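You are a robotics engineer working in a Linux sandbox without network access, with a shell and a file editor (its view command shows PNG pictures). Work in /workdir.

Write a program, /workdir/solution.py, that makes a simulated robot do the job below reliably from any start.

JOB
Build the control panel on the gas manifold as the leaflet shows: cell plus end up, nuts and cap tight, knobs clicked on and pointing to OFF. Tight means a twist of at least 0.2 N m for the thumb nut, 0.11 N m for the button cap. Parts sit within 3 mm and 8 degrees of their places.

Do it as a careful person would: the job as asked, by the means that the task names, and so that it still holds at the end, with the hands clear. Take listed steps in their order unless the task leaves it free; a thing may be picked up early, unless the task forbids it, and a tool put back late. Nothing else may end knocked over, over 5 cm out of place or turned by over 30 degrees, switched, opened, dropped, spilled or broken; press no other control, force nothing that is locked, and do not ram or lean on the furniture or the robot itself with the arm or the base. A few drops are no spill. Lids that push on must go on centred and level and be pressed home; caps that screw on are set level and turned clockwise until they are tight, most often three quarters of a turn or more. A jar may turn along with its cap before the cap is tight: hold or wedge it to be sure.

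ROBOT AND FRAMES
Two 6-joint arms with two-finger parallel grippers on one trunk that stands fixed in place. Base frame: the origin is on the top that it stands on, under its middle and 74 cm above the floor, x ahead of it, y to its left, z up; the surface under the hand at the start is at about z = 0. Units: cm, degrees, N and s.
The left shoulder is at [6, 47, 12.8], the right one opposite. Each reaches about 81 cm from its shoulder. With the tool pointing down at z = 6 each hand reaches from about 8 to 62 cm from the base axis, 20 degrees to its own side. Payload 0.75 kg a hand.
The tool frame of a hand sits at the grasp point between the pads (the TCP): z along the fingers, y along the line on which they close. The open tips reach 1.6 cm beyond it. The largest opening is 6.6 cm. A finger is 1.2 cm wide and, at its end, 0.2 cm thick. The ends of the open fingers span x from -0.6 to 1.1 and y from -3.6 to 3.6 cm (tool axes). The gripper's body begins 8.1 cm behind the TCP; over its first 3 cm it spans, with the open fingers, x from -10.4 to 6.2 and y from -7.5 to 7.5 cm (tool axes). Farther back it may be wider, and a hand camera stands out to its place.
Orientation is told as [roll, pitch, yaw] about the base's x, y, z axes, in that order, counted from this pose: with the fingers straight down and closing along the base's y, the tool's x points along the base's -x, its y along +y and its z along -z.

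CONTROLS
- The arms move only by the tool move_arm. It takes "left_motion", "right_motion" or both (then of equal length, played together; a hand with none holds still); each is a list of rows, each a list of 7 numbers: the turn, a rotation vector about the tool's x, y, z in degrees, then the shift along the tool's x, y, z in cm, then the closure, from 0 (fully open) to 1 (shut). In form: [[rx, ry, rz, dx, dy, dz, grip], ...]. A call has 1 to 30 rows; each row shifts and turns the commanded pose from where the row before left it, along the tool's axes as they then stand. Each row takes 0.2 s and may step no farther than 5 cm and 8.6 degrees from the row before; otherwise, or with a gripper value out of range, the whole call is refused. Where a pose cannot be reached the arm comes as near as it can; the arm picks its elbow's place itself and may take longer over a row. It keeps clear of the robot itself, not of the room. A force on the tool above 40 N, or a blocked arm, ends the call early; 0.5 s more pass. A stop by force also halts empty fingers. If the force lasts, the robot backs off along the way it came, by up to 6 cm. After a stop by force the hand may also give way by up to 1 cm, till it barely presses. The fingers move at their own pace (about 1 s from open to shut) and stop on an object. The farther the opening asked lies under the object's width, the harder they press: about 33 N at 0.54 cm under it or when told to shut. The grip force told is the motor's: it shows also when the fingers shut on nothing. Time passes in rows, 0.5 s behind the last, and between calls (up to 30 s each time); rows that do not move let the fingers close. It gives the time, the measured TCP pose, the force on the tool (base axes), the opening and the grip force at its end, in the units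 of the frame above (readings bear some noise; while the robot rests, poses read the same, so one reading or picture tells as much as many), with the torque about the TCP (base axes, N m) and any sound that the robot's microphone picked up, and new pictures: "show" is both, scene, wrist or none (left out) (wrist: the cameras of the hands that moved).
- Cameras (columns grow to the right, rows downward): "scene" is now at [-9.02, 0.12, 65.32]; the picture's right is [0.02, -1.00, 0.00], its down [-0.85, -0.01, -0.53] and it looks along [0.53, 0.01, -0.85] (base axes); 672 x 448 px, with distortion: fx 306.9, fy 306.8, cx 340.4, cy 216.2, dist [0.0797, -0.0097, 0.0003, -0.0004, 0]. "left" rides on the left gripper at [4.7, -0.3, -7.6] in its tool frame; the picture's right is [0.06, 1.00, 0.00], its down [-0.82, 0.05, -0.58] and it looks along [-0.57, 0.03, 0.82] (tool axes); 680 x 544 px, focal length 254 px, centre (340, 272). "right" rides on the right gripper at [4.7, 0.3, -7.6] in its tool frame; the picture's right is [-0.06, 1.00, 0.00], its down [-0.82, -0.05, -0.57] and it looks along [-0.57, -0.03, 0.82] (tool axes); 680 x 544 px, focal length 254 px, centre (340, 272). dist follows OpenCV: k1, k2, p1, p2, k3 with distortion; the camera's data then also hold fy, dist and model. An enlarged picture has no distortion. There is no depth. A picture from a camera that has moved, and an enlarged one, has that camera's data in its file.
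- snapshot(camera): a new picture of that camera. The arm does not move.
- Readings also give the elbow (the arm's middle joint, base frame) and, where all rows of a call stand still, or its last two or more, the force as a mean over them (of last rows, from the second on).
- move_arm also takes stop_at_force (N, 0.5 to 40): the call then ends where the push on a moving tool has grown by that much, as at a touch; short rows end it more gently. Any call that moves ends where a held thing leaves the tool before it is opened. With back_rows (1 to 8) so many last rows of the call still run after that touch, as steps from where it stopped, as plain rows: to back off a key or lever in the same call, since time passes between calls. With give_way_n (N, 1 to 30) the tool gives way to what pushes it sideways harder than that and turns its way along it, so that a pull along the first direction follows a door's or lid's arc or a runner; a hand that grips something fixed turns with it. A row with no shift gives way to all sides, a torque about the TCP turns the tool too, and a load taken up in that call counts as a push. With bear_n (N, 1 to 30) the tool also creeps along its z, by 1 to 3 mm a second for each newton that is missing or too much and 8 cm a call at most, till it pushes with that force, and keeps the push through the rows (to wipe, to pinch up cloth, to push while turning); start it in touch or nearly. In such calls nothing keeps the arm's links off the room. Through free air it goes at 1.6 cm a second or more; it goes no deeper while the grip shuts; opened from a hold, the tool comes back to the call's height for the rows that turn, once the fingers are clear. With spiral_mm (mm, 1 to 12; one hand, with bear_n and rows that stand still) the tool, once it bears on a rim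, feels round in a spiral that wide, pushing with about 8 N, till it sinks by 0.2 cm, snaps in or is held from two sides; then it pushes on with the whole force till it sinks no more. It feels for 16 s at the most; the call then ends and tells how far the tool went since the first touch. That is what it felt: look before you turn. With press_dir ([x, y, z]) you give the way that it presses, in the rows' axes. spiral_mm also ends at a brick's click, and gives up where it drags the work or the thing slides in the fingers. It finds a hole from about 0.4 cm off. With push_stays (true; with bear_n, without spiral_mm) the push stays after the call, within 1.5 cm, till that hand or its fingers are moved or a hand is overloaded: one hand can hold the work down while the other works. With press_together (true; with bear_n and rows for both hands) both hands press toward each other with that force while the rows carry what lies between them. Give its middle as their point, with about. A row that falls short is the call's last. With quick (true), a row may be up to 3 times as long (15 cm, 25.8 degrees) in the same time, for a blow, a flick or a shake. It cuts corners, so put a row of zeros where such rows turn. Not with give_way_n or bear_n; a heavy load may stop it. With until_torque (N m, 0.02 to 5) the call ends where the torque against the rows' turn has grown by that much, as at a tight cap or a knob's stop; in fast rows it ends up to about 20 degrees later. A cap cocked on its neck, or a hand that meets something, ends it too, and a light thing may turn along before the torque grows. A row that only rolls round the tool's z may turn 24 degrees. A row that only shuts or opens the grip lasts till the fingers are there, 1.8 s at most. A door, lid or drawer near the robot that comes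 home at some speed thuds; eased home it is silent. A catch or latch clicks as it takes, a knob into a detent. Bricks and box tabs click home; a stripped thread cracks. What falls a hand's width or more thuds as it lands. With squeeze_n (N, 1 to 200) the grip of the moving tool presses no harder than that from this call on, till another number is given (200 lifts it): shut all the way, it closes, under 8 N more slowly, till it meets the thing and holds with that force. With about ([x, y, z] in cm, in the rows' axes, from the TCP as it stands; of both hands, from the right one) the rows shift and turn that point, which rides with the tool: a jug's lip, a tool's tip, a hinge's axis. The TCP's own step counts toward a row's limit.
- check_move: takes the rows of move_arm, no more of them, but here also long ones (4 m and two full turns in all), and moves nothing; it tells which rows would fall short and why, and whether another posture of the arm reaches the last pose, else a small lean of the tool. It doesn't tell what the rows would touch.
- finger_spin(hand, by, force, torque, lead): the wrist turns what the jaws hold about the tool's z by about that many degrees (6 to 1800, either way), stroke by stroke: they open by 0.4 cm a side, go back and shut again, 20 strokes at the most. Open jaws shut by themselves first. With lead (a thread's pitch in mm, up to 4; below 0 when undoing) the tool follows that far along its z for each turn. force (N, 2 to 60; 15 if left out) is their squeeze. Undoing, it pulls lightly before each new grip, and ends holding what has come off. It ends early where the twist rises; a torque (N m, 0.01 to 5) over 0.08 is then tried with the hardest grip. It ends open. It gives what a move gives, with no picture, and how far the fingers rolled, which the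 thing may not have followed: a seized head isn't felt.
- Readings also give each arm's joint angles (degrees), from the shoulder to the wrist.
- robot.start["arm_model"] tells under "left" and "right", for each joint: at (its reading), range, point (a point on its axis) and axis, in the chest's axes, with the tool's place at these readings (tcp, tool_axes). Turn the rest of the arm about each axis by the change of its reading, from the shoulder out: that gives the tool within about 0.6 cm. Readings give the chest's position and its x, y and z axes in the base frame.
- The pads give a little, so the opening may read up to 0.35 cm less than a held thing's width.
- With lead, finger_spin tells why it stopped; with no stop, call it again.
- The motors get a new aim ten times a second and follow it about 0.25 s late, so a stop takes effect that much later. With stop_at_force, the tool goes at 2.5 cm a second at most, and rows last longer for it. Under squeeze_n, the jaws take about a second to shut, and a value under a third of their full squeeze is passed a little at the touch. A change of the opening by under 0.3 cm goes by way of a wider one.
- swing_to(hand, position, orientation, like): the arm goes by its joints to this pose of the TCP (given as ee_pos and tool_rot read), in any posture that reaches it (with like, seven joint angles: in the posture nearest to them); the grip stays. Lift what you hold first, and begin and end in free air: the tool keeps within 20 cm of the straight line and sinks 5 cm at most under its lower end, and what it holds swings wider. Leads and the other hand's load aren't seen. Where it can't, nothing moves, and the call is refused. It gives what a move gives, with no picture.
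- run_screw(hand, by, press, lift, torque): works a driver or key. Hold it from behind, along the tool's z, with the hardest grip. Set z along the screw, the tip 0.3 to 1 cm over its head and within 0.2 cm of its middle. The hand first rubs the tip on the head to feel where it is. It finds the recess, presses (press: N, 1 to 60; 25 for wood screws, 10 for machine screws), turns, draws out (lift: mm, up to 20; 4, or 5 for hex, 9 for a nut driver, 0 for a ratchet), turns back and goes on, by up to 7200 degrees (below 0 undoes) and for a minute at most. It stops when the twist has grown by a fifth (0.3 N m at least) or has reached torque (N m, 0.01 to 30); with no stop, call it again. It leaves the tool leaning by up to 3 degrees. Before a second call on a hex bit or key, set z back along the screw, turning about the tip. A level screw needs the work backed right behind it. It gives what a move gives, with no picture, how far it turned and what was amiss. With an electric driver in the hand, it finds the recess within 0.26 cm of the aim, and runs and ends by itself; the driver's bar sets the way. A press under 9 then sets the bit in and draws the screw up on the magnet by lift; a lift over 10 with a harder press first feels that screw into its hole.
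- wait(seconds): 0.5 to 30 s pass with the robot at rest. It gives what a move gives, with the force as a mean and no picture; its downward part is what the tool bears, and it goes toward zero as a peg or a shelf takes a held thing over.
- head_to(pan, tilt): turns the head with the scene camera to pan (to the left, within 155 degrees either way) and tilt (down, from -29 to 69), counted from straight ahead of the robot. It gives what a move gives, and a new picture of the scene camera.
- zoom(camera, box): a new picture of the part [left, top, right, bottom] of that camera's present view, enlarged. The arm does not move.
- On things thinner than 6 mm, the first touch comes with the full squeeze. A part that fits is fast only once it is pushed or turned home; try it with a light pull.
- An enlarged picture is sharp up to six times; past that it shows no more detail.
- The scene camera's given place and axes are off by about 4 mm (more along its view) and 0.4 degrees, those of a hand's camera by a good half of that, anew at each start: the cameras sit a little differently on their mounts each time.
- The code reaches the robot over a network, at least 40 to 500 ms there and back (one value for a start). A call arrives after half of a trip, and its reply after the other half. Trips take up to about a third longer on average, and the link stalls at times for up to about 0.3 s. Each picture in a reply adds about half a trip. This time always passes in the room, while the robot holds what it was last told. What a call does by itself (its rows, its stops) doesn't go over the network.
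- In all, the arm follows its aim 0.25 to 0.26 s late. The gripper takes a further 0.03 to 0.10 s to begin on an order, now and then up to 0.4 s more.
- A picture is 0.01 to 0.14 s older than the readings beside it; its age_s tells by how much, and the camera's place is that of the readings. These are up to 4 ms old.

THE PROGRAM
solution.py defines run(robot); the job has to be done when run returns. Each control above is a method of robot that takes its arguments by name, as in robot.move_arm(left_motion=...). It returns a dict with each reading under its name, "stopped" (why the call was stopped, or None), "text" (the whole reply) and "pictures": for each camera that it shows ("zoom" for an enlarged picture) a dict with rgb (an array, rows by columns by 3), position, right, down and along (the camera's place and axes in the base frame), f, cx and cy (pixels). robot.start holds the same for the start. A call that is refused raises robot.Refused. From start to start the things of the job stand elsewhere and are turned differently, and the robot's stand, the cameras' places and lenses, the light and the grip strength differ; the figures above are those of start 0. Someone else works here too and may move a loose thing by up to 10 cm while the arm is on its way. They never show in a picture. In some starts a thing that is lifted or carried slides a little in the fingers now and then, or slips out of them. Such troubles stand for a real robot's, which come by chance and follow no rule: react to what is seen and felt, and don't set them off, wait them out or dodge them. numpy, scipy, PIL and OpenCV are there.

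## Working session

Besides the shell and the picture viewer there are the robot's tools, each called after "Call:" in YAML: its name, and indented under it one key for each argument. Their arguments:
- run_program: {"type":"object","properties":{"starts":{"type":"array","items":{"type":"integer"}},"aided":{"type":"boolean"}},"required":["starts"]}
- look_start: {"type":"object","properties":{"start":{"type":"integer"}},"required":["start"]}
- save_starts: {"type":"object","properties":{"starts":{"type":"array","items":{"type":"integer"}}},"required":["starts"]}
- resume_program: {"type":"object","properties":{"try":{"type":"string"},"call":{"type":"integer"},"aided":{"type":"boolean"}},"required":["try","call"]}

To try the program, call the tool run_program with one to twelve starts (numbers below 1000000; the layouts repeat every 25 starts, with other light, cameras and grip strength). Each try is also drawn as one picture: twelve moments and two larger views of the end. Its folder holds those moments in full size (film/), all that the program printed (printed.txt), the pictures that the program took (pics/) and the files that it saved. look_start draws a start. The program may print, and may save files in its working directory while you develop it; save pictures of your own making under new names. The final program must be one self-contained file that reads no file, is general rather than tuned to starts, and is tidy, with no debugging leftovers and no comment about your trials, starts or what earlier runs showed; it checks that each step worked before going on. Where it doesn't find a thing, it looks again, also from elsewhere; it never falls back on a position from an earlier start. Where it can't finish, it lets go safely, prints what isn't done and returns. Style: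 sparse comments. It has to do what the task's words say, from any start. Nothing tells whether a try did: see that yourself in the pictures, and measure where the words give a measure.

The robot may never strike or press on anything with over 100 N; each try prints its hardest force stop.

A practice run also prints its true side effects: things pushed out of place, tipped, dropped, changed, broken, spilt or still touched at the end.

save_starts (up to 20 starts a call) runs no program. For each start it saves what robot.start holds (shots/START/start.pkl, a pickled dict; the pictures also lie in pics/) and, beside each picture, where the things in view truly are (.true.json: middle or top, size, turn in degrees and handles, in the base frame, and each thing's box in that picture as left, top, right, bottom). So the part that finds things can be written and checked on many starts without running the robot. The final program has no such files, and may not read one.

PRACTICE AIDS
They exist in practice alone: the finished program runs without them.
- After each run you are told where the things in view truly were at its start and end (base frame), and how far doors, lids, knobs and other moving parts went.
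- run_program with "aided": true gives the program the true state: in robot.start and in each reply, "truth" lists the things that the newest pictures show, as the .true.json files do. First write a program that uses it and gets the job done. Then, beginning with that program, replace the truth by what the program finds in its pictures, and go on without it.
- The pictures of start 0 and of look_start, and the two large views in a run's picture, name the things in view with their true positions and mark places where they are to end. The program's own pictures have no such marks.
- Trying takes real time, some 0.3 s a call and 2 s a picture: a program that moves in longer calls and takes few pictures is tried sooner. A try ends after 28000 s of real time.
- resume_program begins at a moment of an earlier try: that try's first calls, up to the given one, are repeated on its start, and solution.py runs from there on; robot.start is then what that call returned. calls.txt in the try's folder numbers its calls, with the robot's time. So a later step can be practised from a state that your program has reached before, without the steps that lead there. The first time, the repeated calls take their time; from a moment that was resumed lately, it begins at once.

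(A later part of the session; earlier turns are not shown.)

```bash
cd /workdir/dev; cat p90_bench.py
```

```text
# ---------------------------------------------------------------- the bench

FURNITURE = ((LEAFLET, (15.5, 2), (5, 8, 9)), (CARTON, (24, -44), (6, 8, 12)),
             (BOARD, (-8.3, -30.7), (5, 5, 6)), (BLOCK, (10, -27.5), (5, 5, 6)))
CALIBRATION_LOOKS = ((12, 0, 10), (14, -50, 0), (10, 45, 20), (6, 90, 25), (12, 90, 0), (14, 135, 0), (12, 180, 10))
COUNTS = {VALVE: 4, FASCIA: 1, NUT: 2, RING: 4, KNOB: 4, CELL: 1, CAP: 1}
IN_HAND = [0.25, 0.05, 0.2, 1.5, 5, 4]


class Bench:
    """What stands where, and the ways to look at it, take it and put it down."""

    def __init__(self, robot):
        self.robot = robot
        self.arms = [Arm(robot, 'left'), Arm(robot, 'right')]
        self.first = robot.start['pictures']['scene']
        self.mat = mat_colour(self.first)
        self.scene_error, self.manifold = np.eye(4), np.eye(4)
        self.furniture, self.loose, self.fitted, self.misjudged = [], [], [], []
        self.ground, self.taken_from, self.last_spot = Terrain([(STAND, np.eye(4))]), None, None

    def assembly(self):
        return Shape(MANIFOLD, *[(thing.kind.shape, thing.T) for thing in self.fitted])

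    def terrain(self, without=None):
        items = [(thing.kind.shape, thing.T) for thing in self.loose if thing is not without]
        return Terrain(items + [(thing.kind.shape, self.manifold @ thing.T) for thing in self.fitted], self.ground)

    def lacking(self, kind):
        return COUNTS[kind] - sum(thing.kind is kind for thing in self.loose + self.fitted)

    def travel(self, arm, goal, speed=18.0):
        """Goes up, across and down, as low as is safe."""
        if not arm.aim_known:
            arm.set_aim()
        terrain, start = self.terrain(), arm.tool
        points, floor = finger_points(round(max(arm.width, OPEN * (1 - arm.closure)), 1)), 6.0
        if arm.load:
            points, floor = np.r_[points, apply(arm.load.T, arm.load.kind.shape.cloud(0.6))], 2.0
        lowest = min(apply(T, points)[:, 2].min() - T[2, 3] for T in (start, goal))
        base = max(start[2, 3], goal[2, 3], floor - lowest)
        levels = base + np.array([0, 1, 2, 3.5, 5, 7, 10, -4, -8, -12, 14, 19])
        for margin, level, via in itertools.product((0.8, 0.2), levels, (False, True)):
            ends = [start, *[pose((24, SHOULDER_Y[arm.side] / 2, 0), goal[:3, :3])] * via, goal]
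            way = [arm.raised(T, max(0, level - T[2, 3])) for T in ends]
            if not all(arm.reaches(T) for T in way[1:]):
                continue
            poses = np.array([forward(arm.side, q) for A, B in zip(way, way[1:]) for q in arm.straight(A, B, 0.8)])
            if terrain.room(poses, points, 1.0).min() >= margin and terrain.room(poses, PALM.cloud(2.0), 1.5).min() > margin:
                first, last = (arm.raised(T, np.clip(level - T[2, 3], 0, 4)) for T in (start, goal))
                bends = [[T] * int(norm(T[:2, 3] - U[:2, 3]) > 0.2) for T, U in ((first, way[0]), (last, way[-1]))]
                return arm.move(*bends[0], *way, *bends[1], goal, speed=speed)
        raise Trouble('there is no free way')

    def park(self, arm):
        goal = pose((27, SHOULDER_Y[arm.side], 24), tool_axes(0))
        if norm(arm.tool[:3, 3] - goal[:3, 3]) > 3:
            self.travel(arm, goal)

    def use(self, arm):
        for other in self.arms:
            if other is not arm:
                self.park(other)
        return arm

    # ------------------------------------------------------------ looking

    def scene_view(self, around=None, size=0.0):
        """A picture from the head, enlarged to about `size` cm around a point if one is given."""
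        if around is None:
            picture = self.robot.snapshot(camera='scene')['pictures']['scene']
        else:
            picture = enlarge(self.robot, 'scene', self.first, apply(inv(camera_of(self.first)), around), size)
        view = View(picture, self.scene_error @ camera_of(picture))
        view.mat = self.mat
        return view

    def scene_tiles(self):
        for arm in self.arms:
            self.park(arm)
        tiles = [self.scene_view((x, y, 0), size) for x, size in ((50, 48), (18, 40)) for y in (29, -29)]
        for view in tiles:
            view.add_cover([(STAND, np.eye(4)), (self.assembly(), self.manifold)] + self.furniture)
        return tiles

    def hand_view(self, arm, around=None, size=0.0, without=None, panel=True):
        view = arm.shoot(around, size)
        view.add_cover([(thing.kind.shape, thing.T) for thing in self.loose if thing is not without]
                       + self.furniture + [(self.assembly(), self.manifold)] * panel)
        return view

    def overviews(self, point):
        yield self.scene_view()
        yield self.scene_view(point, 50)
        for arm, yaw in zip(self.arms, (-45, 45)):
            self.travel(self.use(arm), arm.looking_at(point, yaw, 15, 34))
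            yield arm.shoot()

    def set_up(self):
        """Finds the manifold and the furniture, and calibrates both arms on the manifold."""
        for arm in self.arms:
            self.park(arm)
        whole, middle = self.scene_view(), flat_pose(36, 0)
        fits = (find_fixed(view, MANIFOLD, middle, (14, 14, 12)) for view in self.overviews(middle[:3, 3]))
        guess = next((fit.T for fit in fits if fit.share > 0.7), None)
        if guess is None:
            raise Trouble('the manifold is not to be seen')
        self.furniture = [(shape, find_fixed(whole, shape, guess @ flat_pose(*near), spans).T) for shape, near, spans in FURNITURE]
        self.ground = Terrain([(STAND, np.eye(4)), (MANIFOLD, guess)] + self.furniture)
        calibration = Calibration(self.arms, guess)
        for arm, s in zip(self.arms, (1, -1)):
            fingers_seen = False
            for y, yaw, lean in CALIBRATION_LOOKS:
                if not fingers_seen:
                    fingers_seen = calibration.see_fingers(arm, arm.shoot(apply(arm.tool, Z), 8))
                point = apply(calibration.manifold, (0, s * y, 3))
                goal = arm.looking_at(point, -s * yaw, lean, 22)
                if arm.reaches(goal, 3):
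                    self.travel(self.use(arm), goal)
                    calibration.see_manifold(arm, arm.shoot(point, 30), MANIFOLD)
            self.note('calibrated', None, None, arm.side, fingers_seen, calibration.count(arm), arm.offsets)
            if calibration.count(arm) < 3:
                raise Trouble(f'the {arm.side} arm could not be calibrated')
        self.manifold = calibration.manifold
        self.scene_error = self.manifold @ inv(find_fixed(whole, MANIFOLD, self.manifold, (2, 2, 3)).T)
        self.furniture = [(shape, self.scene_error @ T) for shape, T in self.furniture]
        self.ground = Terrain([(STAND, np.eye(4)), (MANIFOLD, self.manifold)] + self.furniture)

    def survey(self):
        """Finds the loose parts from the head; those that it misses stay where they were last seen."""
        tiles, before = self.scene_tiles(), self.loose
        self.loose = [thing for thing in before if thing.studied]
        if self.lacking(FASCIA):
            self.admit([find_fascia(self.scene_view(), tiles)], 0.6)
        for view in tiles:
            view.add_cover([(thing.kind.shape, thing.T) for thing in self.loose])
        self.admit(find_parts(tiles, [kind for kind in COUNTS if kind is not FASCIA]), 1.1)
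        self.admit([Thing(thing.kind, thing.T, 1.0) for thing in before], 0)

    def admit(self, things, least):
        for thing in things:
            others = self.loose + [other for other in self.misjudged if other.kind is thing.kind]
            if thing.score > least and self.lacking(thing.kind) > 0 and all(norm(thing.middle - other.middle) > 2 for other in others):
                self.loose.append(thing)

    def look_round(self, point, distance, count):
        """Brings a hand in turn to poses that look at the point from well apart, and yields its arm."""
        terrain, assembly = self.terrain(), self.assembly()
        near = apply(inv(self.manifold), grid(pose(point + Z), [1, 1, 1, 0, 0, 0], [1] * 6)[:, :3, 3])
        options = []
        for arm in self.arms:
            goals = np.array([arm.looking_at(point, yaw, lean, d) for yaw in range(0, 360, 20)
                              for lean in (0, 12, 24) for d in (distance, distance + 5)])
            eyes = (goals @ arm.mount)[:, :3, 3]
            free = (terrain.room(goals, finger_points(OPEN), 2) > 1) & (terrain.room(goals, PALM.cloud(2.0), 2.5) > 1)
            hidden = np.array([assembly.hides(near, eye).mean() for eye in apply(inv(self.manifold), eyes)])
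            costs = np.where(free, strain(arm.side, goals) + 8 * hidden + 0.2 * norm(eyes - point, axis=1), np.inf)
            options.append((np.isfinite(costs).sum(), arm, goals, costs, unit(eyes - point)))
        _, arm, goals, costs, sights = max(options, key=lambda option: option[0])
        for _ in range(count):
            best = costs.argmin()
            if np.isfinite(costs[best]):
                arm.closure = 0.0
                self.travel(self.use(arm), goals[best])
                yield arm
                costs += 8 * np.exp(-(norm(sights - sights[best], axis=1) / 0.6) ** 2)

    def locate(self, kind, point):
        """Studies a spot from several sides, and gives the part that lies there, if any."""
        size = 2 * kind.radius + 11
        views = [self.hand_view(arm, point, size) for arm in self.look_round(point, max(20, size / 1.7), 3)]
        if not views:
            return None
        thing = find_anyhow(views, kind, point)
        for view in views:
            self.note('locate', view, [(kind.shape, thing.T)], kind.name, round(thing.score, 2), thing.middle, thing.T[2, :3], round(thing.floor, 2))
        known = [other.middle for other in self.loose] + [apply(self.manifold, other.middle) for other in self.fitted if other.kind is kind]
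        if thing.score < 1.1 or any(norm(thing.middle - middle) < 0.9 for middle in known):
            return None
        self.loose.append(thing)
        return thing

    def leads(self, kind):
        """Spots where a lost part may lie, the likeliest first."""
        terrain = self.terrain()

        def spots(view):
            return [terrain.hit(view.eye, view.ray(uv)) for uv in patches(view, kind)] if kind is not FASCIA else []

        def spots_near(point):
            return [spot for arm in self.look_round(np.array(point), 27, 1) for spot in spots(self.hand_view(arm))]

        if self.last_spot is not None:
            yield from sorted(spots_near(self.last_spot), key=lambda spot: norm(spot - self.last_spot))[:2]
            yield self.last_spot
        for view in self.scene_tiles():
            view.add_cover([(thing.kind.shape, thing.T) for thing in self.loose])
            yield from spots(view)
        for side in (1, -1):
            for x, y in ((45, 10), (25, 10), (25, 32), (50, 30), (45, 52)):
                yield from spots_near((x, side * y, 0.0))
        yield from apply(self.manifold, [(0, y, 4) for y in np.linspace(-17, 17, 6)])

    def hunt(self, kind):
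        tried = []
        for spot in self.leads(kind):
            if all(norm(spot[:2] - other[:2]) > 3 for other in tried):
                tried.append(spot)
                if self.locate(kind, spot) and self.lacking(kind) <= 0:
                    return
        self.misjudged.clear()

    def look_again(self, arm, thing, afresh=False):
        """Corrects a loose part's pose and tells whether it is there; afresh, it may rest in any way near its place."""
        kind, span = thing.kind, 1.5 if afresh else 0.4
        view = self.hand_view(arm, thing.middle, 2 * (kind.radius + span) + 2, thing)
        guesses = [thing.T]
        if afresh and kind is FASCIA:
            guesses += [thing.T @ flat_pose(0, y, 0, yaw) for y in range(-9, 10, 3) for yaw in (0, 180)]
        elif afresh and not thing.studied:
            guesses += resting_poses(kind, *thing.middle[:2])
        found = identify(view, kind, guesses, span, [1, 1, 0.15, 0.01, 0.01, 10])
        self.note('look', view, [(kind.shape, found.T)], kind.name, round(found.score, 2), gap(found.T, thing.T))
        if found.score + 0.2 * (not found.upright) < (1.3 if afresh and not thing.studied else 0.95):
            return False
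        if not (kind.turns and (kind is not KNOB or found.upright)) and angle_between(thing.T[:3, 2], found.T[:3, 2]) < 30:
            found.T[:3, :3] = swing(thing.T[:3, 2], found.T[:3, 2]) @ thing.T[:3, :3]
        thing.T = found.T
        return True

    def look_in_hand(self, arm, needed=True):
        """Corrects the held part's pose in the tool's frame."""
        load, kind = arm.load, arm.load.kind
        view = arm.shoot(apply(arm.tool, load.middle), 2 * kind.radius + 5)
        view.add_cover([(self.assembly(), self.manifold)])
        view = view.seen_from(view.tool)
        fit = settle(view, kind, load.T, IN_HAND, 0.35)
        if fit.share < 0.75:
            pads = pose(1.2 * Z)
            tilted = [pads @ pose(R=turn(a * Y)) @ inv(pads) @ load.T for a in np.linspace(-1, 1, 11) * min(25, 120 / kind.radius)]
            starts = [search(view, kind.shape, grid(T, [1, 0, 1, 0, 0, 0], [0.1] * 6), 8, kind.radius / 12)[0] for T in tilted]
            fit = max([fit] + [settle(view, kind, T, IN_HAND, 0.25) for T in starts],
                      key=lambda f: f.share + agreement(view, kind, f.T) + 0.08 * (f is fit))
        self.note('hand', view, [(kind.shape, fit.T)], round(fit.share, 2), gap(fit.T, load.T), arm.width)
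        if fit.share > 0.5:
            load.T = fit.T
        elif needed:
            raise Trouble(f'the {kind.name} does not sit well in the hand')

    # ------------------------------------------------------------ taking and putting down

    def give_up_on(self, thing, reason):
        self.loose.remove(thing)
        self.misjudged.append(thing)
        self.last_spot = thing.middle
        raise Trouble(reason)

    def grip(self, arm, thing, grasp):
        """Takes hold of the part. Gives False if it lies otherwise than was planned for."""
        planned, name = thing.T @ grasp.T, thing.kind.name
        arm.closure = 1 - grasp.opening / OPEN
        self.travel(arm, arm.raised(planned, 6.5))
        if not self.look_again(arm, thing, afresh=True):
            self.give_up_on(thing, f'the {name} is not where it was')
        change = gap(thing.T @ grasp.T, planned)
        if norm(change[:3]) > 1.2 or norm(change[3:]) > 12:
            return False
        arm.move(arm.raised(thing.T @ grasp.T, 5), arm.raised(thing.T @ grasp.T, 2.2), speed=8, stop_at_force=16)
        if not self.look_again(arm, thing):
            self.give_up_on(thing, f'the {name} is not where it was')
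        goal = thing.T @ grasp.T
        arm.move(goal, speed=4, stop_at_force=14)
        arm.trim(goal, 1.3 * Z)
        for _ in range(6):
            if arm.miss(goal, 1.3 * Z)[2] < -0.2 and arm.force[2] < 6:
                arm.creep(-0.15 * Z, arm.miss(goal, 1.3 * Z), 1.3 * Z)
        arm.set_width(0)
        self.note('grip', None, None, inv(goal)[:3, :3] @ arm.miss(goal, 1.3 * Z)[:3], arm.width, arm.reply[arm.side + '_gripper_force'], arm.force)
        if not arm.holds(grasp):
            self.give_up_on(thing, f'the grip missed the {name}')
        held = inv(arm.tool) @ thing.T
        arm.load = Thing(thing.kind, shifted(held, -apply(held @ grasp.T, 1.2 * Z)[1] * Y))
        arm.grasp, self.taken_from = grasp, thing
        self.loose.remove(thing)
        return True

    def costs_for_load(self, arm, poses, lean_cost):
        """What it costs the hand to bring the held part to each of the poses."""
        grasp, terrain = arm.grasp, self.terrain()
        slid = gap(arm.load.T, inv(grasp.T))
        if norm(slid[:3]) > 0.6 or norm(slid[3:]) > 7:
            grasp = Grasp(inv(arm.load.T), grasp.width)
        return np.array([grasp_costs(terrain, T, [grasp], lean_cost)[self.arms.index(arm), 0] for T in poses])

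    def lower(self, arm, place, steer_to, floor, force):
        """Lowers the held part in steps till it bears or is `floor` over the place."""
        for _ in range(40):
            miss = gap(place, arm.tool @ arm.load.T)
            if -miss[2] < floor or arm.force[2] > force:
                break
            steer = 0.7 * miss * (1, 1, 0, 0, 0, 1) * (-miss[2] > steer_to and arm.force[2] < 3)
            arm.creep(-0.25 * Z, steer, arm.load.T[:3, 3])
        self.note('lowered', None, None, -miss, arm.force, _)

    def let_go(self, arm):
        arm.relax()
        arm.set_width(arm.grasp.opening)
        arm.load = None
        arm.move(arm.raised(arm.tool, 4), speed=6, free=False)

    def set_down(self, arm, stop=None):
        """Puts the held part on the table: at the stop, or else where that is easiest."""
        load, taken = arm.load, self.taken_from
        if stop is None or not np.isfinite(self.costs_for_load(arm, [stop], 0.5)[0]):
            stops = [taken.T] * int(taken.floor < 0.6 or load.kind is FASCIA)
            stops += table_poses(self.terrain(), taken, STOPS) if load.kind is not FASCIA else []
            ways = np.array([norm(T[:2, 3] - arm.tool[:2, 3]) for T in stops])
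            stop = stops[(self.costs_for_load(arm, stops, 0.5) + 0.03 * ways).argmin()]
        self.travel(arm, arm.raised(stop @ inv(load.T), 1.5), speed=14)
        self.look_in_hand(arm, needed=False)
        goal = shifted(stop @ inv(load.T), 0.7 * Z)
        arm.move(goal, speed=4)
        arm.trim(goal, load.T[:3, 3], side=0.4, height=0.4, tilt=1.0, spin=3)
        self.lower(arm, stop, np.inf, -0.9, 4.5)
        thing = Thing(load.kind, pose((*(arm.tool @ load.T)[:2, 3], stop[2, 3]), stop[:3, :3]), 9)
        self.loose.append(thing)
        self.let_go(arm)
        if not self.look_again(arm, thing, afresh=True):
            self.give_up_on(thing, f'the {load.kind.name} did not stay where it was put')

    def free_hand(self, arm):
        """Puts down what the hand still holds, and lifts it clear."""
        if arm.load and arm.holds(arm.grasp):
            try:
                arm.move(arm.raised(arm.tool, 2), speed=5, free=False)
                self.set_down(arm)
            except (Trouble, self.robot.Refused) as trouble:
                self.note('TROUBLE setting down', None, None, trouble)
                if arm.load:
                    self.touch_down(arm)
        arm.load = None
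        arm.set_width(min(OPEN, arm.width + 1.2))
        arm.follow(arm.path([arm.raised(arm.tool, 4)], 5), free=False)

    def touch_down(self, arm):
        """Lowers the held part onto whatever is under it."""
        height = Thing(arm.load.kind, arm.tool @ arm.load.T).floor
        arm.follow(arm.path([shifted(arm.tool, -height * Z)], 2.5), free=False, stop_at_force=10)
```

```bash
cd /workdir/dev; cat p95_job.py dbg.py
```

```text
# ---------------------------------------------------------------- the job

class Step:
    """A step of the leaflet.

    Heights count from the part's place: at `entry` it first meets its guides, under `home` it is in,
    and it is not lowered past `floor`. A thread is the twist asked for and the strokes that it takes.
    """

    def __init__(self, kind, places, entry, home, push, lean_cost, floor=-0.5, thread=None):
        self.kind, self.places, self.entry, self.home = kind, [flat_pose(0, y, z) for y, z in places], entry, home
        self.push, self.lean_cost, self.floor, self.thread = push, lean_cost, floor, thread


STEPS = (Step(VALVE, [(y, 2.1) for y in SEATS], 1.2, 0.3, 10, 1.5),
         Step(FASCIA, [(0, FASCIA_TOP - FASCIA.height)], 1.9, 0.3, 7, 4),
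         Step(NUT, [(y, FASCIA_TOP) for y in STUDS], 1.4, 1.05, 6, 1e4, thread=(0.2, 8)),
         Step(RING, [(y, FASCIA_TOP) for y in SEATS], 0.7, 0.3, 6, 1.5),
         Step(KNOB, [(y, 5.98) for y in SEATS], 1.35, 0.3, 12, 3),
         Step(CELL, [(TUBE, 1.9)], 4.65, 2.0, 7, 1.5, floor=1.45),
         Step(CAP, [(TUBE, 5.65)], 1.3, 0.75, 6, 1e4, thread=(0.11, 4)))
TRIES_PER_PART = 9


class Job(Bench):
    def __init__(self, robot):
        super().__init__(robot)
        self.setbacks, self.random, self.finished = 0, np.random.default_rng(0), None

    def open_places(self, step):
        return [T for T in step.places
                if not any(thing.kind is step.kind and norm(thing.T[:3, 3] - T[:3, 3]) < 1 for thing in self.fitted)]

    def sites(self, step):
        """The step's open places, turned in all the ways that the part may sit."""
        return np.array([T @ flat_pose(0, 0, 0, yaw) for T in self.open_places(step)
                         for yaw in range(0, 1 if step.kind.turns else 360, 30)])

    def goals(self, step):
        return shifted(self.manifold, max(0, step.floor) * Z) @ self.sites(step)

    def site_under(self, step, T, height):
        """The open place that a part at T sits on, at most so high over it, or None."""
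        for site in self.open_places(step):
            local = inv(self.manifold @ site) @ T
            tilt = norm(turn_of(local)) if step.kind.turns else angle_between(local[:3, 2], Z)
            if norm(local[:2, 3]) < 0.3 and local[2, 3] < height and tilt < 8:
                return site
        return None

    def boxed_in(self, thing):
        """Whether the finished panel would leave no good way to take the part."""
        x, y, _ = np.abs(apply(inv(self.manifold), thing.middle))
        if thing.kind is FASCIA or thing.score >= 9 or x > 11 or y > 29:
            return False
        return grasp_costs(self.finished, thing.T, grasps_for(thing, False), 0.5).min() > 4

    def next_leg(self, step):
        """The part to move next and the way: first any that would get boxed in, last any that hems in the one needed."""
        boxed = [thing for thing in self.loose if self.boxed_in(thing)]
        needed = sorted((thing for thing in self.loose if thing.kind is step.kind), key=lambda thing: -thing.score)
        hemming = [thing for thing in self.loose if any(0 < norm(thing.middle - other.middle) < 7 for other in needed)]
        for thing in sorted(boxed, key=lambda thing: thing.kind is not step.kind) + needed + hemming:
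            own = next(other for other in STEPS if other.kind is thing.kind)
            direct = own is step and (thing.upright or thing.kind is not KNOB)
            if self.open_places(own) and (direct or thing.kind is not FASCIA):
                leg = plan(self.terrain(thing), thing, self.goals(own), own.lean_cost,
                           lambda shape: self.random.uniform(0, 0.3 * min(self.setbacks, 4), shape), direct)
                if leg:
                    return thing, leg
        raise Trouble(f'no {step.kind.name} ' + ('can be taken' if needed else 'is in sight'))

    def sight_site(self, arm, site):
        """Where a place on the manifold lies, as the hand's camera sees it."""
        guess = self.manifold @ site
        view = self.hand_view(arm, apply(guess, Z), max(12, 3 * arm.load.kind.radius), panel=False)
        view.cover.append((arm.load.kind.shape, view.tool @ arm.load.T))
        shape, scale = Shape((self.assembly(), inv(site))), view.scale_at(guess[:3, 3])
        start = search(view, shape, grid(guess, [0.35, 0.35, 0, 0, 0, 0], [0.05] * 6), 3, 0.15)[0]
        fit = refine([view], shape, start, [0.2, 0.2, 0.1, 0.3, 0.3, 0.4], max(3, 0.12 * scale), 0.12, guess)
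        self.note('site', view, [(shape, fit.T)], round(fit.share, 2), gap(fit.T, guess))
        if fit.share < 0.4:
            raise Trouble('the manifold does not look as it should')
        return fit.T

    def line_up(self, arm, site, height):
        """Brings the held part to `height` over its place, and gives the place as seen."""
        load = arm.load
        tool = self.manifold @ site @ inv(load.T)
        aside = -8 * self.manifold[:3, 0] if load.kind is FASCIA else -(load.kind.radius + 0.8) * unit(tool[:3, 0] * (1, 1, 0))
        clear = self.assembly().cloud(0.6)[:, 2].max() + 1.2 - site[2, 3]
        self.travel(arm, arm.raised(shifted(tool, aside), clear), speed=14)
        self.look_in_hand(arm)
        seen = self.sight_site(arm, site)
        arm.move(arm.raised(seen @ inv(load.T), clear), shifted(seen @ inv(load.T), height * Z), speed=4)
        self.look_in_hand(arm)
        goal = shifted(seen @ inv(load.T), height * Z)
        arm.trim(goal, load.T[:3, 3], side=0.1, height=0.4, spin=0.2 if load.kind is FASCIA else 1.0)
        return seen

    def height_over(self, arm, seen):
        self.look_in_hand(arm, needed=False)
        return gap(arm.tool @ arm.load.T, seen)[2]

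    def press_home(self, arm, step, seen):
        """Lowers the held part into its place, and tells whether it went in."""
        arm.heard.clear()
        self.lower(arm, seen, step.entry, step.floor, step.push)
        if not arm.clicked and self.height_over(arm, seen) > step.home:
            arm.feel_for_hole(step.push, 3)
            self.lower(arm, seen, np.inf, step.floor, step.push)
        if step.kind is KNOB and not arm.clicked:
            self.lower(arm, seen, np.inf, step.floor, 19)
        self.note('inserted', None, None, step.kind.name, gap(arm.tool @ arm.load.T, seen), arm.heard)
        return arm.clicked or self.height_over(arm, seen) < step.home

    def insert(self, arm, step):
        """Puts the held part into the open place that suits the hand best; gives that place, and the same as seen."""
        costs = self.costs_for_load(arm, self.goals(step), min(step.lean_cost, 10))
        if step.thread:
            costs += arm.joints_for(self.goals(step) @ inv(arm.load.T))[:, 5] / 150
        if not np.isfinite(costs.min()):
            raise Trouble(f'the {step.kind.name} has slid in the hand')
        site = self.sites(step)[costs.argmin()]
        for _ in range(3):
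            seen = self.line_up(arm, site, step.entry + 0.6)
            if step.thread and angle_between(arm.load.T[:3, 2], -Z) > 6:
                raise Trouble(f'the {step.kind.name} has slid in the hand')
            if self.press_home(arm, step, seen):
                return site, seen
            arm.move(arm.raised(arm.tool, step.entry + 1 - gap(arm.tool @ arm.load.T, seen)[2]), speed=3, free=False)
        raise Trouble(f'the {step.kind.name} does not go in')

    def tighten(self, arm, step, seen):
        """Screws the held part down stroke by stroke, and tightens it with the hardest grip."""
        torque, strokes = step.thread
        arm.relax()
        arm.load = None
        for stroke in range(2 * strokes):
            resists = arm.roll(150 - arm.aim[5], 15, until_torque=0.12) or arm.twist > 0.16 or stroke >= strokes
            self.note('stroke', None, None, stroke, round(arm.q[5]), round(arm.twist, 2), bool(resists), apply(arm.tool, Z) - seen[:3, 3], arm.width)
            arm.set_width(arm.grasp.width + 0.9)
            arm.roll((-60 if resists else -150) - arm.aim[5], 23)
            upright = swing(arm.tool[:3, 2], -seen[:3, 2]) @ arm.tool[:3, :3]
            arm.trim(pose(apply(seen, (arm.grasp.T[2, 3] + 0.2) * Z), upright), Z, side=0.1, tilt=1.5, spin=10)
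            arm.set_width(0, 200 if resists else 15)
            if not arm.holds(arm.grasp):
                break
            if resists and self.wrench(arm, torque):
                return
        raise Trouble(f'the {step.kind.name} does not get tight')

    def wrench(self, arm, torque):
        """Turns on in small steps, and tells whether the twist was borne; the wrist's friction shows in the readings."""
        borne, last = 0.0, 0.0
        for _ in range(25):
            arm.roll(3, 4)
            borne, last = max(borne, min(last, arm.twist)), arm.twist
            if borne > torque + 0.22:
                break
        self.note('wrench', None, None, 3 * _ + 3, round(borne, 2), arm.heard)
        return borne > torque + 0.13

    def check_fitted(self, arm, step, site, seen):
        """Makes sure that the part sits in its place: from where the hand is, or else from several sides."""
        kind = step.kind
        view = self.hand_view(arm, apply(seen, kind.middle), 2 * kind.radius + 5)
        fits = [settle(view, kind, shifted(seen, h * Z), [0.1, 0.1, 0.4, 1, 1, 5], 0.25) for h in (0, 0.4)]
        fit = max(fits, key=lambda f: f.share)
        miss = gap(fit.T, seen)
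        self.note('fitted', view, [(kind.shape, fit.T)], kind.name, round(fit.share, 2), miss)
        if fit.share < 0.6 or norm(miss[:2]) > 0.25 or miss[2] > 0.35 or norm(miss[3:]) > 6:
            thing = self.locate(kind, apply(seen, kind.middle))
            if not thing or self.site_under(step, thing.T, 0.35) is None:
                raise Trouble(f'the {kind.name} is not in its place')
            self.loose.remove(thing)
        self.fitted.append(Thing(kind, site))

    def advance(self, step):
        """Takes a part one leg on its way."""
        self.last_spot = None
        for thing in self.loose if step.kind is not KNOB and not step.thread else ():
            site = self.site_under(step, thing.T, 0.3) if thing.kind is step.kind else None
            if site is not None:
                self.loose.remove(thing)
                return self.fitted.append(Thing(step.kind, site))
        thing, leg = self.next_leg(step)
        arm = self.use(self.arms[leg.hand])
        self.note('PLAN', None, None, thing.kind.name, arm.side, thing.middle, round(thing.T[2, 2], 1), '->', None if leg.stop is None else (leg.stop[:3, 3], round(leg.stop[2, 2], 1)), 'cost %.1f' % leg.cost, 'width', leg.grasp.width, 'lean %.0f' % angle_between((thing.T @ leg.grasp.T)[:3, 2], -Z))
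        thing.score += 1
        if not self.grip(arm, thing, leg.grasp):
            return
        site = self.site_under(step, thing.T, step.entry - 0.3) if thing.kind is step.kind else None
        if site is not None:
            seen = pose((*thing.T[:2, 3], site[2, 3]), swing(thing.T[:3, 2], Z) @ thing.T[:3, :3])
            self.press_home(arm, step, seen)
        else:
            arm.move(arm.raised(arm.tool, 2.0), speed=6)
            self.look_in_hand(arm)
            if leg.stop is not None:
                return self.set_down(arm, leg.stop)
            site, seen = self.insert(arm, step)
        if step.thread:
            self.tighten(arm, step, seen)
        self.let_go(arm)
        self.check_fitted(arm, step, site, seen)

    def get_ready(self):
        """Frees the hands and takes stock."""
        self.withdraw()
        if self.finished is None:
            self.set_up()
            parts = [(step.kind.shape, self.manifold @ T) for step in STEPS for T in step.places]
            self.finished = Terrain(parts, self.ground)
        self.survey()
        for kind in COUNTS:
            if self.lacking(kind) > 0:
                self.hunt(kind)

    def withdraw(self):
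        for arm in sorted(self.arms, key=lambda arm: abs(arm.tool[1, 3] - SHOULDER_Y[arm.side]), reverse=True):
            if arm.load or arm.tool[2, 3] < 20:
                self.last_spot = self.terrain().hit(apply(arm.tool, (0, 0, -8)), -Z) if self.last_spot is None else self.last_spot
                self.free_hand(arm)
            self.park(arm)

    def build(self, ready=False):
        for step in STEPS:
            tries = 0
            while left := len(self.open_places(step)):
                if tries >= TRIES_PER_PART + 2 * (step is STEPS[0]):
                    return
                try:
                    if not ready:
                        self.get_ready()
                    ready = True
                    self.advance(step)
                except (Trouble, self.robot.Refused) as trouble:
                    print(f'Setback: {trouble}.')
                    self.note('TROUBLE', None, None, trouble)
                    self.setbacks, ready = self.setbacks + 1, False
                tries = tries + 1 if len(self.open_places(step)) == left else 0

    def finish(self):
        for _ in range(3):
            try:
                self.withdraw()
                break
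            except (Trouble, self.robot.Refused) as trouble:
                print(f'Setback while withdrawing: {trouble}.')
        left = [f'{len(self.open_places(step))} x {step.kind.name}' for step in STEPS if self.open_places(step)]
        print('Not fitted: ' + ', '.join(left) + '.' if left else 'The panel is built.')


def run(robot):
    job = Job(robot)
    job.build()
    job.finish()

import pickle, time, traceback
from PIL import Image, ImageDraw
np.set_printoptions(precision=2, suppress=True, linewidth=220)
LOG=open('log.txt','w'); COUNT=[0]
def log(*a): print(*a,file=LOG,flush=True)
def save(name,obj): pickle.dump(obj,open(name+'.pkl','wb'))
def lite(view):
    v=copy.copy(view); v.maps={}; d=dict(v.__dict__); d.pop('tones'); d['cover']=[]; return d
def note(self,tag,view,items,*a):
    t=max(arm.reply['t'] for arm in self.arms)
    if view is None: return log('%6.1f    '%t,tag,*a)
    COUNT[0]+=1; log('%6.1f #%03d'%(t,COUNT[0]),tag,*a)
    im=view.rgb.copy()
    for (shape,T),col in zip(items,itertools.cycle([(0,255,255),(255,0,255),(255,255,0)])):
        P,D,w=view.edges(shape,T,min(.3,4/view.scale_at(T[:3,3])))
        for u in view.project(apply(T,P)).round().astype(int): im[u[1],u[0]]=col
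    Image.fromarray(im[::-1,::-1] if hasattr(view,'q') else im).save('n%03d.jpg'%COUNT[0],quality=92)
    if KEEP: save('n%03d'%COUNT[0],(tag,lite(view),[T for s,T in items]))
Bench.note=note; KEEP=True
KINDS=[VALVE,NUT,RING,KNOB,CELL,CAP,FASCIA]
class Spy:
    def __init__(s,r): s.r=r; s.n=0; s.start=r.start; s.Refused=r.Refused; s.talk=False
    def __getattr__(s,k):
        f=getattr(s.r,k)
        def g(**a):
            s.n+=1; rep=f(**a)
            extra={x:y for x,y in rep.items() if y is not None and x not in('text','pictures','t','truth') and not x.startswith(('left_','right_','chest','head')) and 'joints allow' not in x and not x.startswith('stopped in')}
            if k not in('zoom','snapshot') and (s.talk or extra or 'bear_n' in a) and 'until_torque' not in a:
                log('       call',s.n,k,{x:y for x,y in a.items() if 'motion' not in x and x not in('press_dir','hand','about','position','orientation','like')},str(extra)[:260])
            return rep
        return g
def checkpoint(B,name):
    th=lambda t:t and (KINDS.index(t.kind),t.T,t.score,t.studied)
    save('ck_'+name,dict(n=B.robot.n,start=START[0],arms=[{k:(th(v) if k=='load' else v and (v.T,v.width) if k=='grasp' else v) for k,v in a.__dict__.items() if k not in('robot','reply')} for a in B.arms],mis=[th(t) for t in B.misjudged],spot=B.last_spot,err=B.scene_error,M=B.manifold,furn=[T for s,T in B.furniture],loose=[th(t) for t in B.loose],fitted=[th(t) for t in B.fitted]))
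    log('ck',name)
START=[None]
def begin(robot,cls,src=None):
    spy=Spy(robot)
    if src is None:
        START[0]=dict(robot.start); return cls(spy)
    c=pickle.load(open('/workdir/runs/'+src+'.pkl','rb')); START[0]=spy.start=c['start']; spy.n=c['n']; B=cls(spy); th=lambda t:t and Thing(KINDS[t[0]],*t[1:])
    for a,d in zip(B.arms,c['arms']): a.__dict__.update(d); a.load=th(d['load']); a.grasp=d.get('grasp') and Grasp(*d['grasp']); a.take(robot.start)
    B.misjudged=[th(t) for t in c.get('mis',[])]; B.last_spot=c.get('spot'); B.scene_error,B.manifold=c['err'],c['M']; B.furniture=[(f[0],T) for f,T in zip(FURNITURE,c['furn'])]; B.loose=[th(t) for t in c['loose']]; B.fitted=[th(t) for t in c['fitted']]
    B.ground=Terrain([(STAND,np.eye(4)),(MANIFOLD,B.manifold)]+B.furniture)
    B.finished=Terrain([(s.kind.shape,B.manifold@T) for s in STEPS for T in s.places],B.ground); return B

def listing(B): log('   LOOSE',[(t.kind.name.split()[-1],*t.middle.round().astype(int)[:2].tolist(),round(float(t.score),1))+((round(float(t.T[2,2]),1),) if t.T[2,2]<.9 else ()) for t in B.loose])
_survey=Bench.survey
def survey(B):
    _survey(B); listing(B)
    if B.setbacks: B.note('scene',B.scene_view((38,0,0),75),[(t.kind.shape,t.T) for t in B.loose])
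Bench.survey=survey
_advance=Job.advance
def advance(B,step):
    checkpoint(B,str(B.robot.n)); _advance(B,step)
Job.advance=advance
def drive(robot,src=None,ready=True):
    B=begin(robot,Job,src)
    try:
        B.build(ready=ready and src is not None); B.finish(); log('END',[t.kind.name for t in B.loose])
    except Exception as e:
        log('FAILED',traceback.format_exc()[-900:]); print('FAILED',e)
    B.note('end',B.scene_view(B.manifold[:3,3]+4*Z,32),[])
```

```bash
cd /workdir/dev; cat p4_fit.py p70_calib.py
```

```text
# ---------------------------------------------------------------- fitting shapes to pictures

class View:
    """A picture with its camera's pose; `blind` marks the pixels that the robot covers."""

    def __init__(self, picture, camera=None):
        rgb = picture['rgb']
        self.f, self.c = picture['f'], np.array([picture['cx'], picture['cy']])
        if 'dist' in picture:
            K = np.array([[self.f, 0, self.c[0]], [0, picture['fy'], self.c[1]], [0, 0, 1]])
            flat = np.array([[self.f, 0, self.c[0]], [0, self.f, self.c[1]], [0, 0, 1]])
            rgb = cv2.undistort(rgb, K, np.array(picture['dist'], float), None, flat)
        self.rgb = rgb
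        self.size = np.array(rgb.shape[1::-1])
        self.camera = camera_of(picture) if camera is None else camera
        self.blind = np.zeros(rgb.shape[:2], np.uint8)
        self.cover, self.maps, self.mat = [], {}, None
        r, g, b = cv2.split(cv2.GaussianBlur(rgb.astype(np.float32), (0, 0), 0.7))
        self.tones = cv2.merge([(r + g + b) / 3, 1.6 * (r - g), 0.8 * (g - b)])

    @property
    def eye(self):
        return self.camera[:3, 3]

    def seen_from(self, frame):
        """The same view with its poses told in another frame."""
        view = copy.copy(self)
        view.camera, view.cover = inv(frame) @ self.camera, [(shape, inv(frame) @ T) for shape, T in self.cover]
        return view

    def project(self, P):
        Q = apply(inv(self.camera), P)
        return Q[..., :2] / np.maximum(Q[..., 2:], 0.3) * self.f + self.c

    def ray(self, uv):
        uv = np.asarray(uv, float)
        return unit(np.concatenate([(uv - self.c) / self.f, np.ones_like(uv[..., :1])], -1)) @ self.camera[:3, :3].T

    def on_level(self, uv, z):
        d = self.ray(uv)
        return self.eye + d * (z - self.eye[2]) / np.minimum(d[..., 2:], -0.02)

    def scale_at(self, p):
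        return self.f / max(apply(inv(self.camera), p)[2], 2.0)

    def shows(self, uv, margin=3):
        return ((uv >= margin) & (uv < self.size - 1 - margin)).all(-1)

    def edges(self, shape, T, step):
        """The shape's edge samples that this view shows, in the shape's frame."""
        P, D, w = shape.edges(apply(inv(T), self.eye), step)
        W = apply(T, P)
        keep = self.shows(self.project(W)) & (apply(inv(self.camera), W)[:, 2] > 2) & ~self.hidden(W)
        return P[keep], D[keep], w[keep]

    def add_cover(self, items):
        self.cover = self.cover + [(shape, T) for shape, T in items if self.shows(self.project(apply(T, shape.cloud(0.6)))).any()]
        self.maps.pop('known', None)

    def hidden(self, P):
        return np.any([np.zeros(len(P), bool)] + [shape.hides(apply(inv(T), P), apply(inv(T), self.eye)) for shape, T in self.cover], 0)

    def sample(self, image, P):
        """The image's values where the points appear, and zero outside it."""
        uv = self.project(P)
        u, v = np.moveaxis(np.clip(np.round(uv), 0, self.size - 1).astype(int), -1, 0)
        return image[v, u] * self.shows(uv)

    def normals(self, W, D):
        uv = self.project(W)
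        along = unit(self.project(W + 0.02 * D) - uv)
        return uv, along[:, ::-1] * (1, -1)

    def nearest_edges(self, uv, normal, window):
        """The offset of the likeliest edge along each normal, and how clear it is (0 to 1)."""
        offsets = np.arange(-int(2 * window) - 3, int(2 * window) + 4)
        along = normal[:, ::-1] * (1, -1)
        tones = 0
        for side in (-1.5, 0, 1.5):
            at = ((uv + side * along)[:, None] + offsets[:, None] * normal[:, None]).astype(np.float32)
            tones = tones + cv2.remap(self.tones, at, None, cv2.INTER_LINEAR, borderMode=cv2.BORDER_REPLICATE) / 3
        slope = norm(tones[:, 2:] - tones[:, :-2], axis=-1)
        before, here, after = slope[:, :-2], slope[:, 1:-1], slope[:, 2:]
        strength = here / (tones[:, 2:-2, 0] + 14)
        clear = strength ** 2 / (strength ** 2 + 0.012) * ((here >= before) & (here >= after))
        k = (clear * strength ** 0.3 * np.exp(-0.5 * (offsets[2:-2] / window) ** 2)).argmax(1)
        a, b, c, clear = (values[np.arange(len(k)), k] for values in (before, here, after, clear))
        return offsets[2:-2][k] + np.clip(0.5 * (a - c) / np.minimum(a - 2 * b + c, -1e-6), -0.5, 0.5), clear

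    def silhouette(self, shape, T, step=0.4):
        mask = np.zeros(self.rgb.shape[:2], np.uint8)
        for P in shape.skins(step):
            cv2.fillConvexPoly(mask, cv2.convexHull((8 * self.project(apply(T, P))).astype(np.int32)), 1, shift=3)
        return mask

    def known(self):
        """Marks the pixels that show the robot or other known things."""
        if 'known' not in self.maps:
            masks = [self.silhouette(shape, T, 0.6) for shape, T in self.cover]
            self.maps['known'] = cv2.dilate(np.max([self.blind, *masks], 0), np.ones((3, 3), np.uint8)) > 0
        return self.maps['known']

    def colours(self):
        """Soft masks of the parts' colours, judged against the mat's."""
        if 'colours' not in self.maps:
            r, g, b = cv2.split(np.log((cv2.GaussianBlur(self.rgb.astype(np.float32), (0, 0), 1) + 4) / self.mat))
            light, red, yellow = (r + g + b) / 3, r - g, g - b
            green = (np.abs(red) < 0.05) & (np.abs(yellow) < 0.06) & (light > -0.9)
            if green.mean() > 0.03:
                light -= np.percentile(light[green], 60)

            def over(x, level, width):
                return np.clip((x - level) / width + 0.5, 0, 1)

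            plain = over(0.12, yellow, 0.1) * over(red, 0.1, 0.08) * over(0.5, red, 0.1)
            self.maps['colours'] = {
                'brass': over(yellow, 0.42, 0.12) * over(red, 0.15, 0.1), 'red': over(red, 0.7, 0.2) * over(0.3, yellow, 0.2),
                'blue': over(-yellow - red / 2, 0.36, 0.15), 'black': plain * over(-0.6, light, 0.25),
                'steel': plain * over(light, -0.7, 0.25) * over(0.02, yellow, 0.06)}
        return self.maps['colours']

    def edge_maps(self, blur):
        """Soft maps of where edges of eight directions lie."""
        if blur in self.maps:
            return self.maps[blur]
        tones = cv2.GaussianBlur(self.tones, (0, 0), max(0.6, blur / 3))
        gain = max(1, blur / 3) / 4 / (tones[..., :1] + 14)
        gx, gy = (cv2.Sobel(tones, cv2.CV_32F, *d) * gain for d in ((1, 0), (0, 1)))
        size = np.sqrt((gx * gx + gy * gy).sum(-1)) + 1e-6
        maps = []
        for a in np.arange(8) * np.pi / 8:
            share = ((np.float32(np.cos(a)) * gx + np.float32(np.sin(a)) * gy) ** 2).sum(-1) / size ** 2
            strength = cv2.GaussianBlur(share ** 4 * size ** 2 / (size ** 2 + 0.012), (0, 0), blur / 2)
            maps.append(strength - cv2.blur(strength, (int(6 * blur) | 1,) * 2))
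        self.maps[blur] = np.array(maps) * (self.blind == 0)
        return self.maps[blur]


def camera_of(picture):
    axes = np.array([picture['right'], picture['down'], picture['along']]).T
    return pose(picture['position'], Rotation.from_matrix(axes).as_matrix())


def mat_colour(picture):
    rgb = picture['rgb'].reshape(-1, 3).astype(np.float32) + 4
    green = rgb[:, 1] / np.sqrt(rgb[:, 0] * rgb[:, 2])
    return np.median(rgb[(green > np.percentile(green, 90)) & (rgb[:, 1] > 50)], 0)


class Fit:
    """A fitted pose, the share of its edges that were found, and the information on its nudge."""

    def __init__(self, T, share=0.0, count=0, information=None):
        self.T, self.share, self.count, self.information = T, share, count, information


def edge_scores(view, shape, poses, blur, step):
    """How well the shape's edges lie on the picture's at each pose; all poses are near the first."""
    P, D, w = view.edges(shape, poses[0], step)
    maps = view.edge_maps(blur)
    scores = []
    for chunk in np.array_split(poses, len(poses) // 400 + 1):
        uv = view.project(apply_each(chunk, P))
        d = view.project(apply_each(chunk, P + 0.02 * D)) - uv
        k = np.round(np.arctan2(d[..., 1], d[..., 0]) * 8 / np.pi + 4).astype(int) % 8
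        u, v = np.moveaxis(np.clip(np.round(uv), 0, view.size - 1).astype(int), -1, 0)
        scores.append((maps[k, v, u] * view.shows(uv)) @ w)
    return np.concatenate(scores)


def search(view, shape, poses, blur, step, best=1):
    return poses[np.argsort(-edge_scores(view, shape, poses, blur, step), kind='stable')[:best]]


def refine(views, shape, T, spread, reach=8, step=0.3, prior=None, finest=1.5):
    """Pulls the shape's edges onto those in the views; spread is the doubt on each part of a nudge."""
    prior = T if prior is None else prior
    stiffness = np.diag(1 / np.square(np.maximum(spread, 1e-4)))
    for window in np.geomspace(max(reach, finest), finest, 7):
        rows, found, total = [], 0.0, 0.0
        for view in views:
            P, D, w = view.edges(shape, T, step)
            if not len(P):
                continue
            uv, n = view.normals(apply(T, P), D @ T[:3, :3].T)
            at, clear = view.nearest_edges(uv, n, window)
            rows.append((view, P, n, uv + at[:, None] * n, w * clear))
            found += (w * (clear > 0.2) * (np.abs(at) < 1.2 * finest)).sum()
            total += w.sum()
        if total < 6:
            return Fit(prior)
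        for _ in range(3):
            H, slope = np.zeros((6, 6)), np.zeros(6)
            for view, P, n, target, w in rows:
                W = apply(T, P)
                Q = apply(inv(view.camera), W)
                miss = ((view.project(W) - target) * n).sum(1)
                pull = np.c_[n, -(n * Q[:, :2]).sum(1) / Q[:, 2]] * view.f / Q[:, 2:] @ view.camera[:3, :3].T
                J = np.c_[pull, np.radians(np.cross(W - T[:3, 3], pull))]
                weight = w / (1 + (miss / (0.6 * window)) ** 2) ** 2 * min(1, 40 / w.sum().clip(1)) / (0.5 * window) ** 2
                H += J.T @ (J * weight[:, None])
                slope += J.T @ (weight * miss)
            T = nudged(T, -np.linalg.solve(H + stiffness, slope + stiffness @ gap(T, prior)))
    return Fit(T, found / total, total, H)


def grid(T, spans, steps):
    """T itself, then nudges of it on a grid."""
    axes = [np.arange(-int(s / d), int(s / d) + 1) * d for s, d in zip(spans, steps)]
    v = np.r_[np.zeros((1, 6)), np.stack(np.meshgrid(*axes), -1).reshape(-1, 6)]
    poses = np.tile(T, (len(v), 1, 1))
    poses[:, :3, 3] += v[:, :3]
    poses[:, :3, :3] = turn(v[:, 3:]) @ T[:3, :3]
    return poses


# ---------------------------------------------------------------- calibration

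class Calibration:
    """Finds the joints' offsets, the hand cameras' places and the manifold's pose from sightings."""

    DOUBT = np.r_[0.7, 0.5, 0.5, np.tile([1.5, 1.5, 1.5, 3, 3, 5, 0.25, 0.25, 0.25, 0.25, 0.25, 0.25], 2)]
    PLAY = np.diag(np.square([0.08, 0.08, 0.08, 0.3, 0.3, 0.3]))

    def __init__(self, arms, manifold):
        self.arms, self.first_guess, self.manifold = arms, manifold, manifold
        self.sightings, self.values = [], np.zeros(27)

    def see_fingers(self, arm, view):
        view.camera, view.cover = arm.given_mount, []
        view.blind[:] = 0
        shape = finger_outlines(view.width)
        guess = search(view, shape, grid(np.eye(4), [0.7] * 3 + [0] * 3, [0.07] * 3 + [1] * 3), 6, 0.15)[0]
        fit = refine([view], shape, guess, [0.3] * 3 + [0.25] * 3, reach=8, step=0.08, prior=np.eye(4))
        if fit.share > 0.7:
            doubt = inv(fit.information + 1e-3 * np.eye(6)) + np.diag(np.square([0.04, 0.02, 0.04, 0.1, 0.1, 0.1]))
            self.add(arm, None, view.camera, fit.T, doubt)
        return fit.share > 0.7

    def see_manifold(self, arm, view, shape):
        hand = view.tool @ pose(-8 * Z)
        span = (1.5, 1.5, 2) if self.count(arm) >= 2 else (5, 5, 10)
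        guesses = hand @ grid(np.eye(4), (0, 0, 0, *span), (1, 1, 1, 0.5, 0.5, 1)) @ inv(hand) @ self.manifold
        fit = max((refine([view], shape, T, [3, 3, 3, 6, 6, 6], reach=10)
                   for T in search(view, shape, guesses, 7, 0.8, best=45)[::15]), key=lambda f: f.share)
        fit = refine([view], shape, fit.T, [3, 3, 3, 6, 6, 6], reach=3, step=0.2)
        if fit.share > 0.7:
            lever = np.eye(6)
            lever[:3, 3:] = np.radians(np.cross(np.eye(3), fit.T[:3, 3] - view.tool[:3, 3])).T
            self.add(arm, view.q, view.camera, fit.T, inv(fit.information) + lever @ self.PLAY @ lever.T)
        return fit

    def count(self, arm):
        return sum(who is arm and q is not None for who, q, *_ in self.sightings)

    def add(self, arm, q, camera, T, doubt):
        self.sightings.append((arm, q, camera, T, np.linalg.cholesky(inv(doubt)).T))
        self.values = least_squares(self.misses, self.values, loss='soft_l1', x_scale=self.DOUBT, ftol=1e-4).x
        self.misses(self.values)

    def misses(self, values):
        self.manifold = nudged(self.first_guess, np.r_[values[:2], 0, 0, 0, values[2]])
        for arm, own in zip(self.arms, values[3:].reshape(2, 12)):
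            arm.offsets, arm.mount = own[:6].copy(), nudged(arm.given_mount, own[6:])
        found = [values / self.DOUBT]
        for arm, q, camera, T, weight in self.sightings:
            seen = np.eye(4) if q is None else inv(forward(arm.side, q + arm.offsets)) @ self.manifold
            found.append(weight @ gap(camera @ inv(arm.mount) @ seen, T))
        return np.concatenate(found)
```

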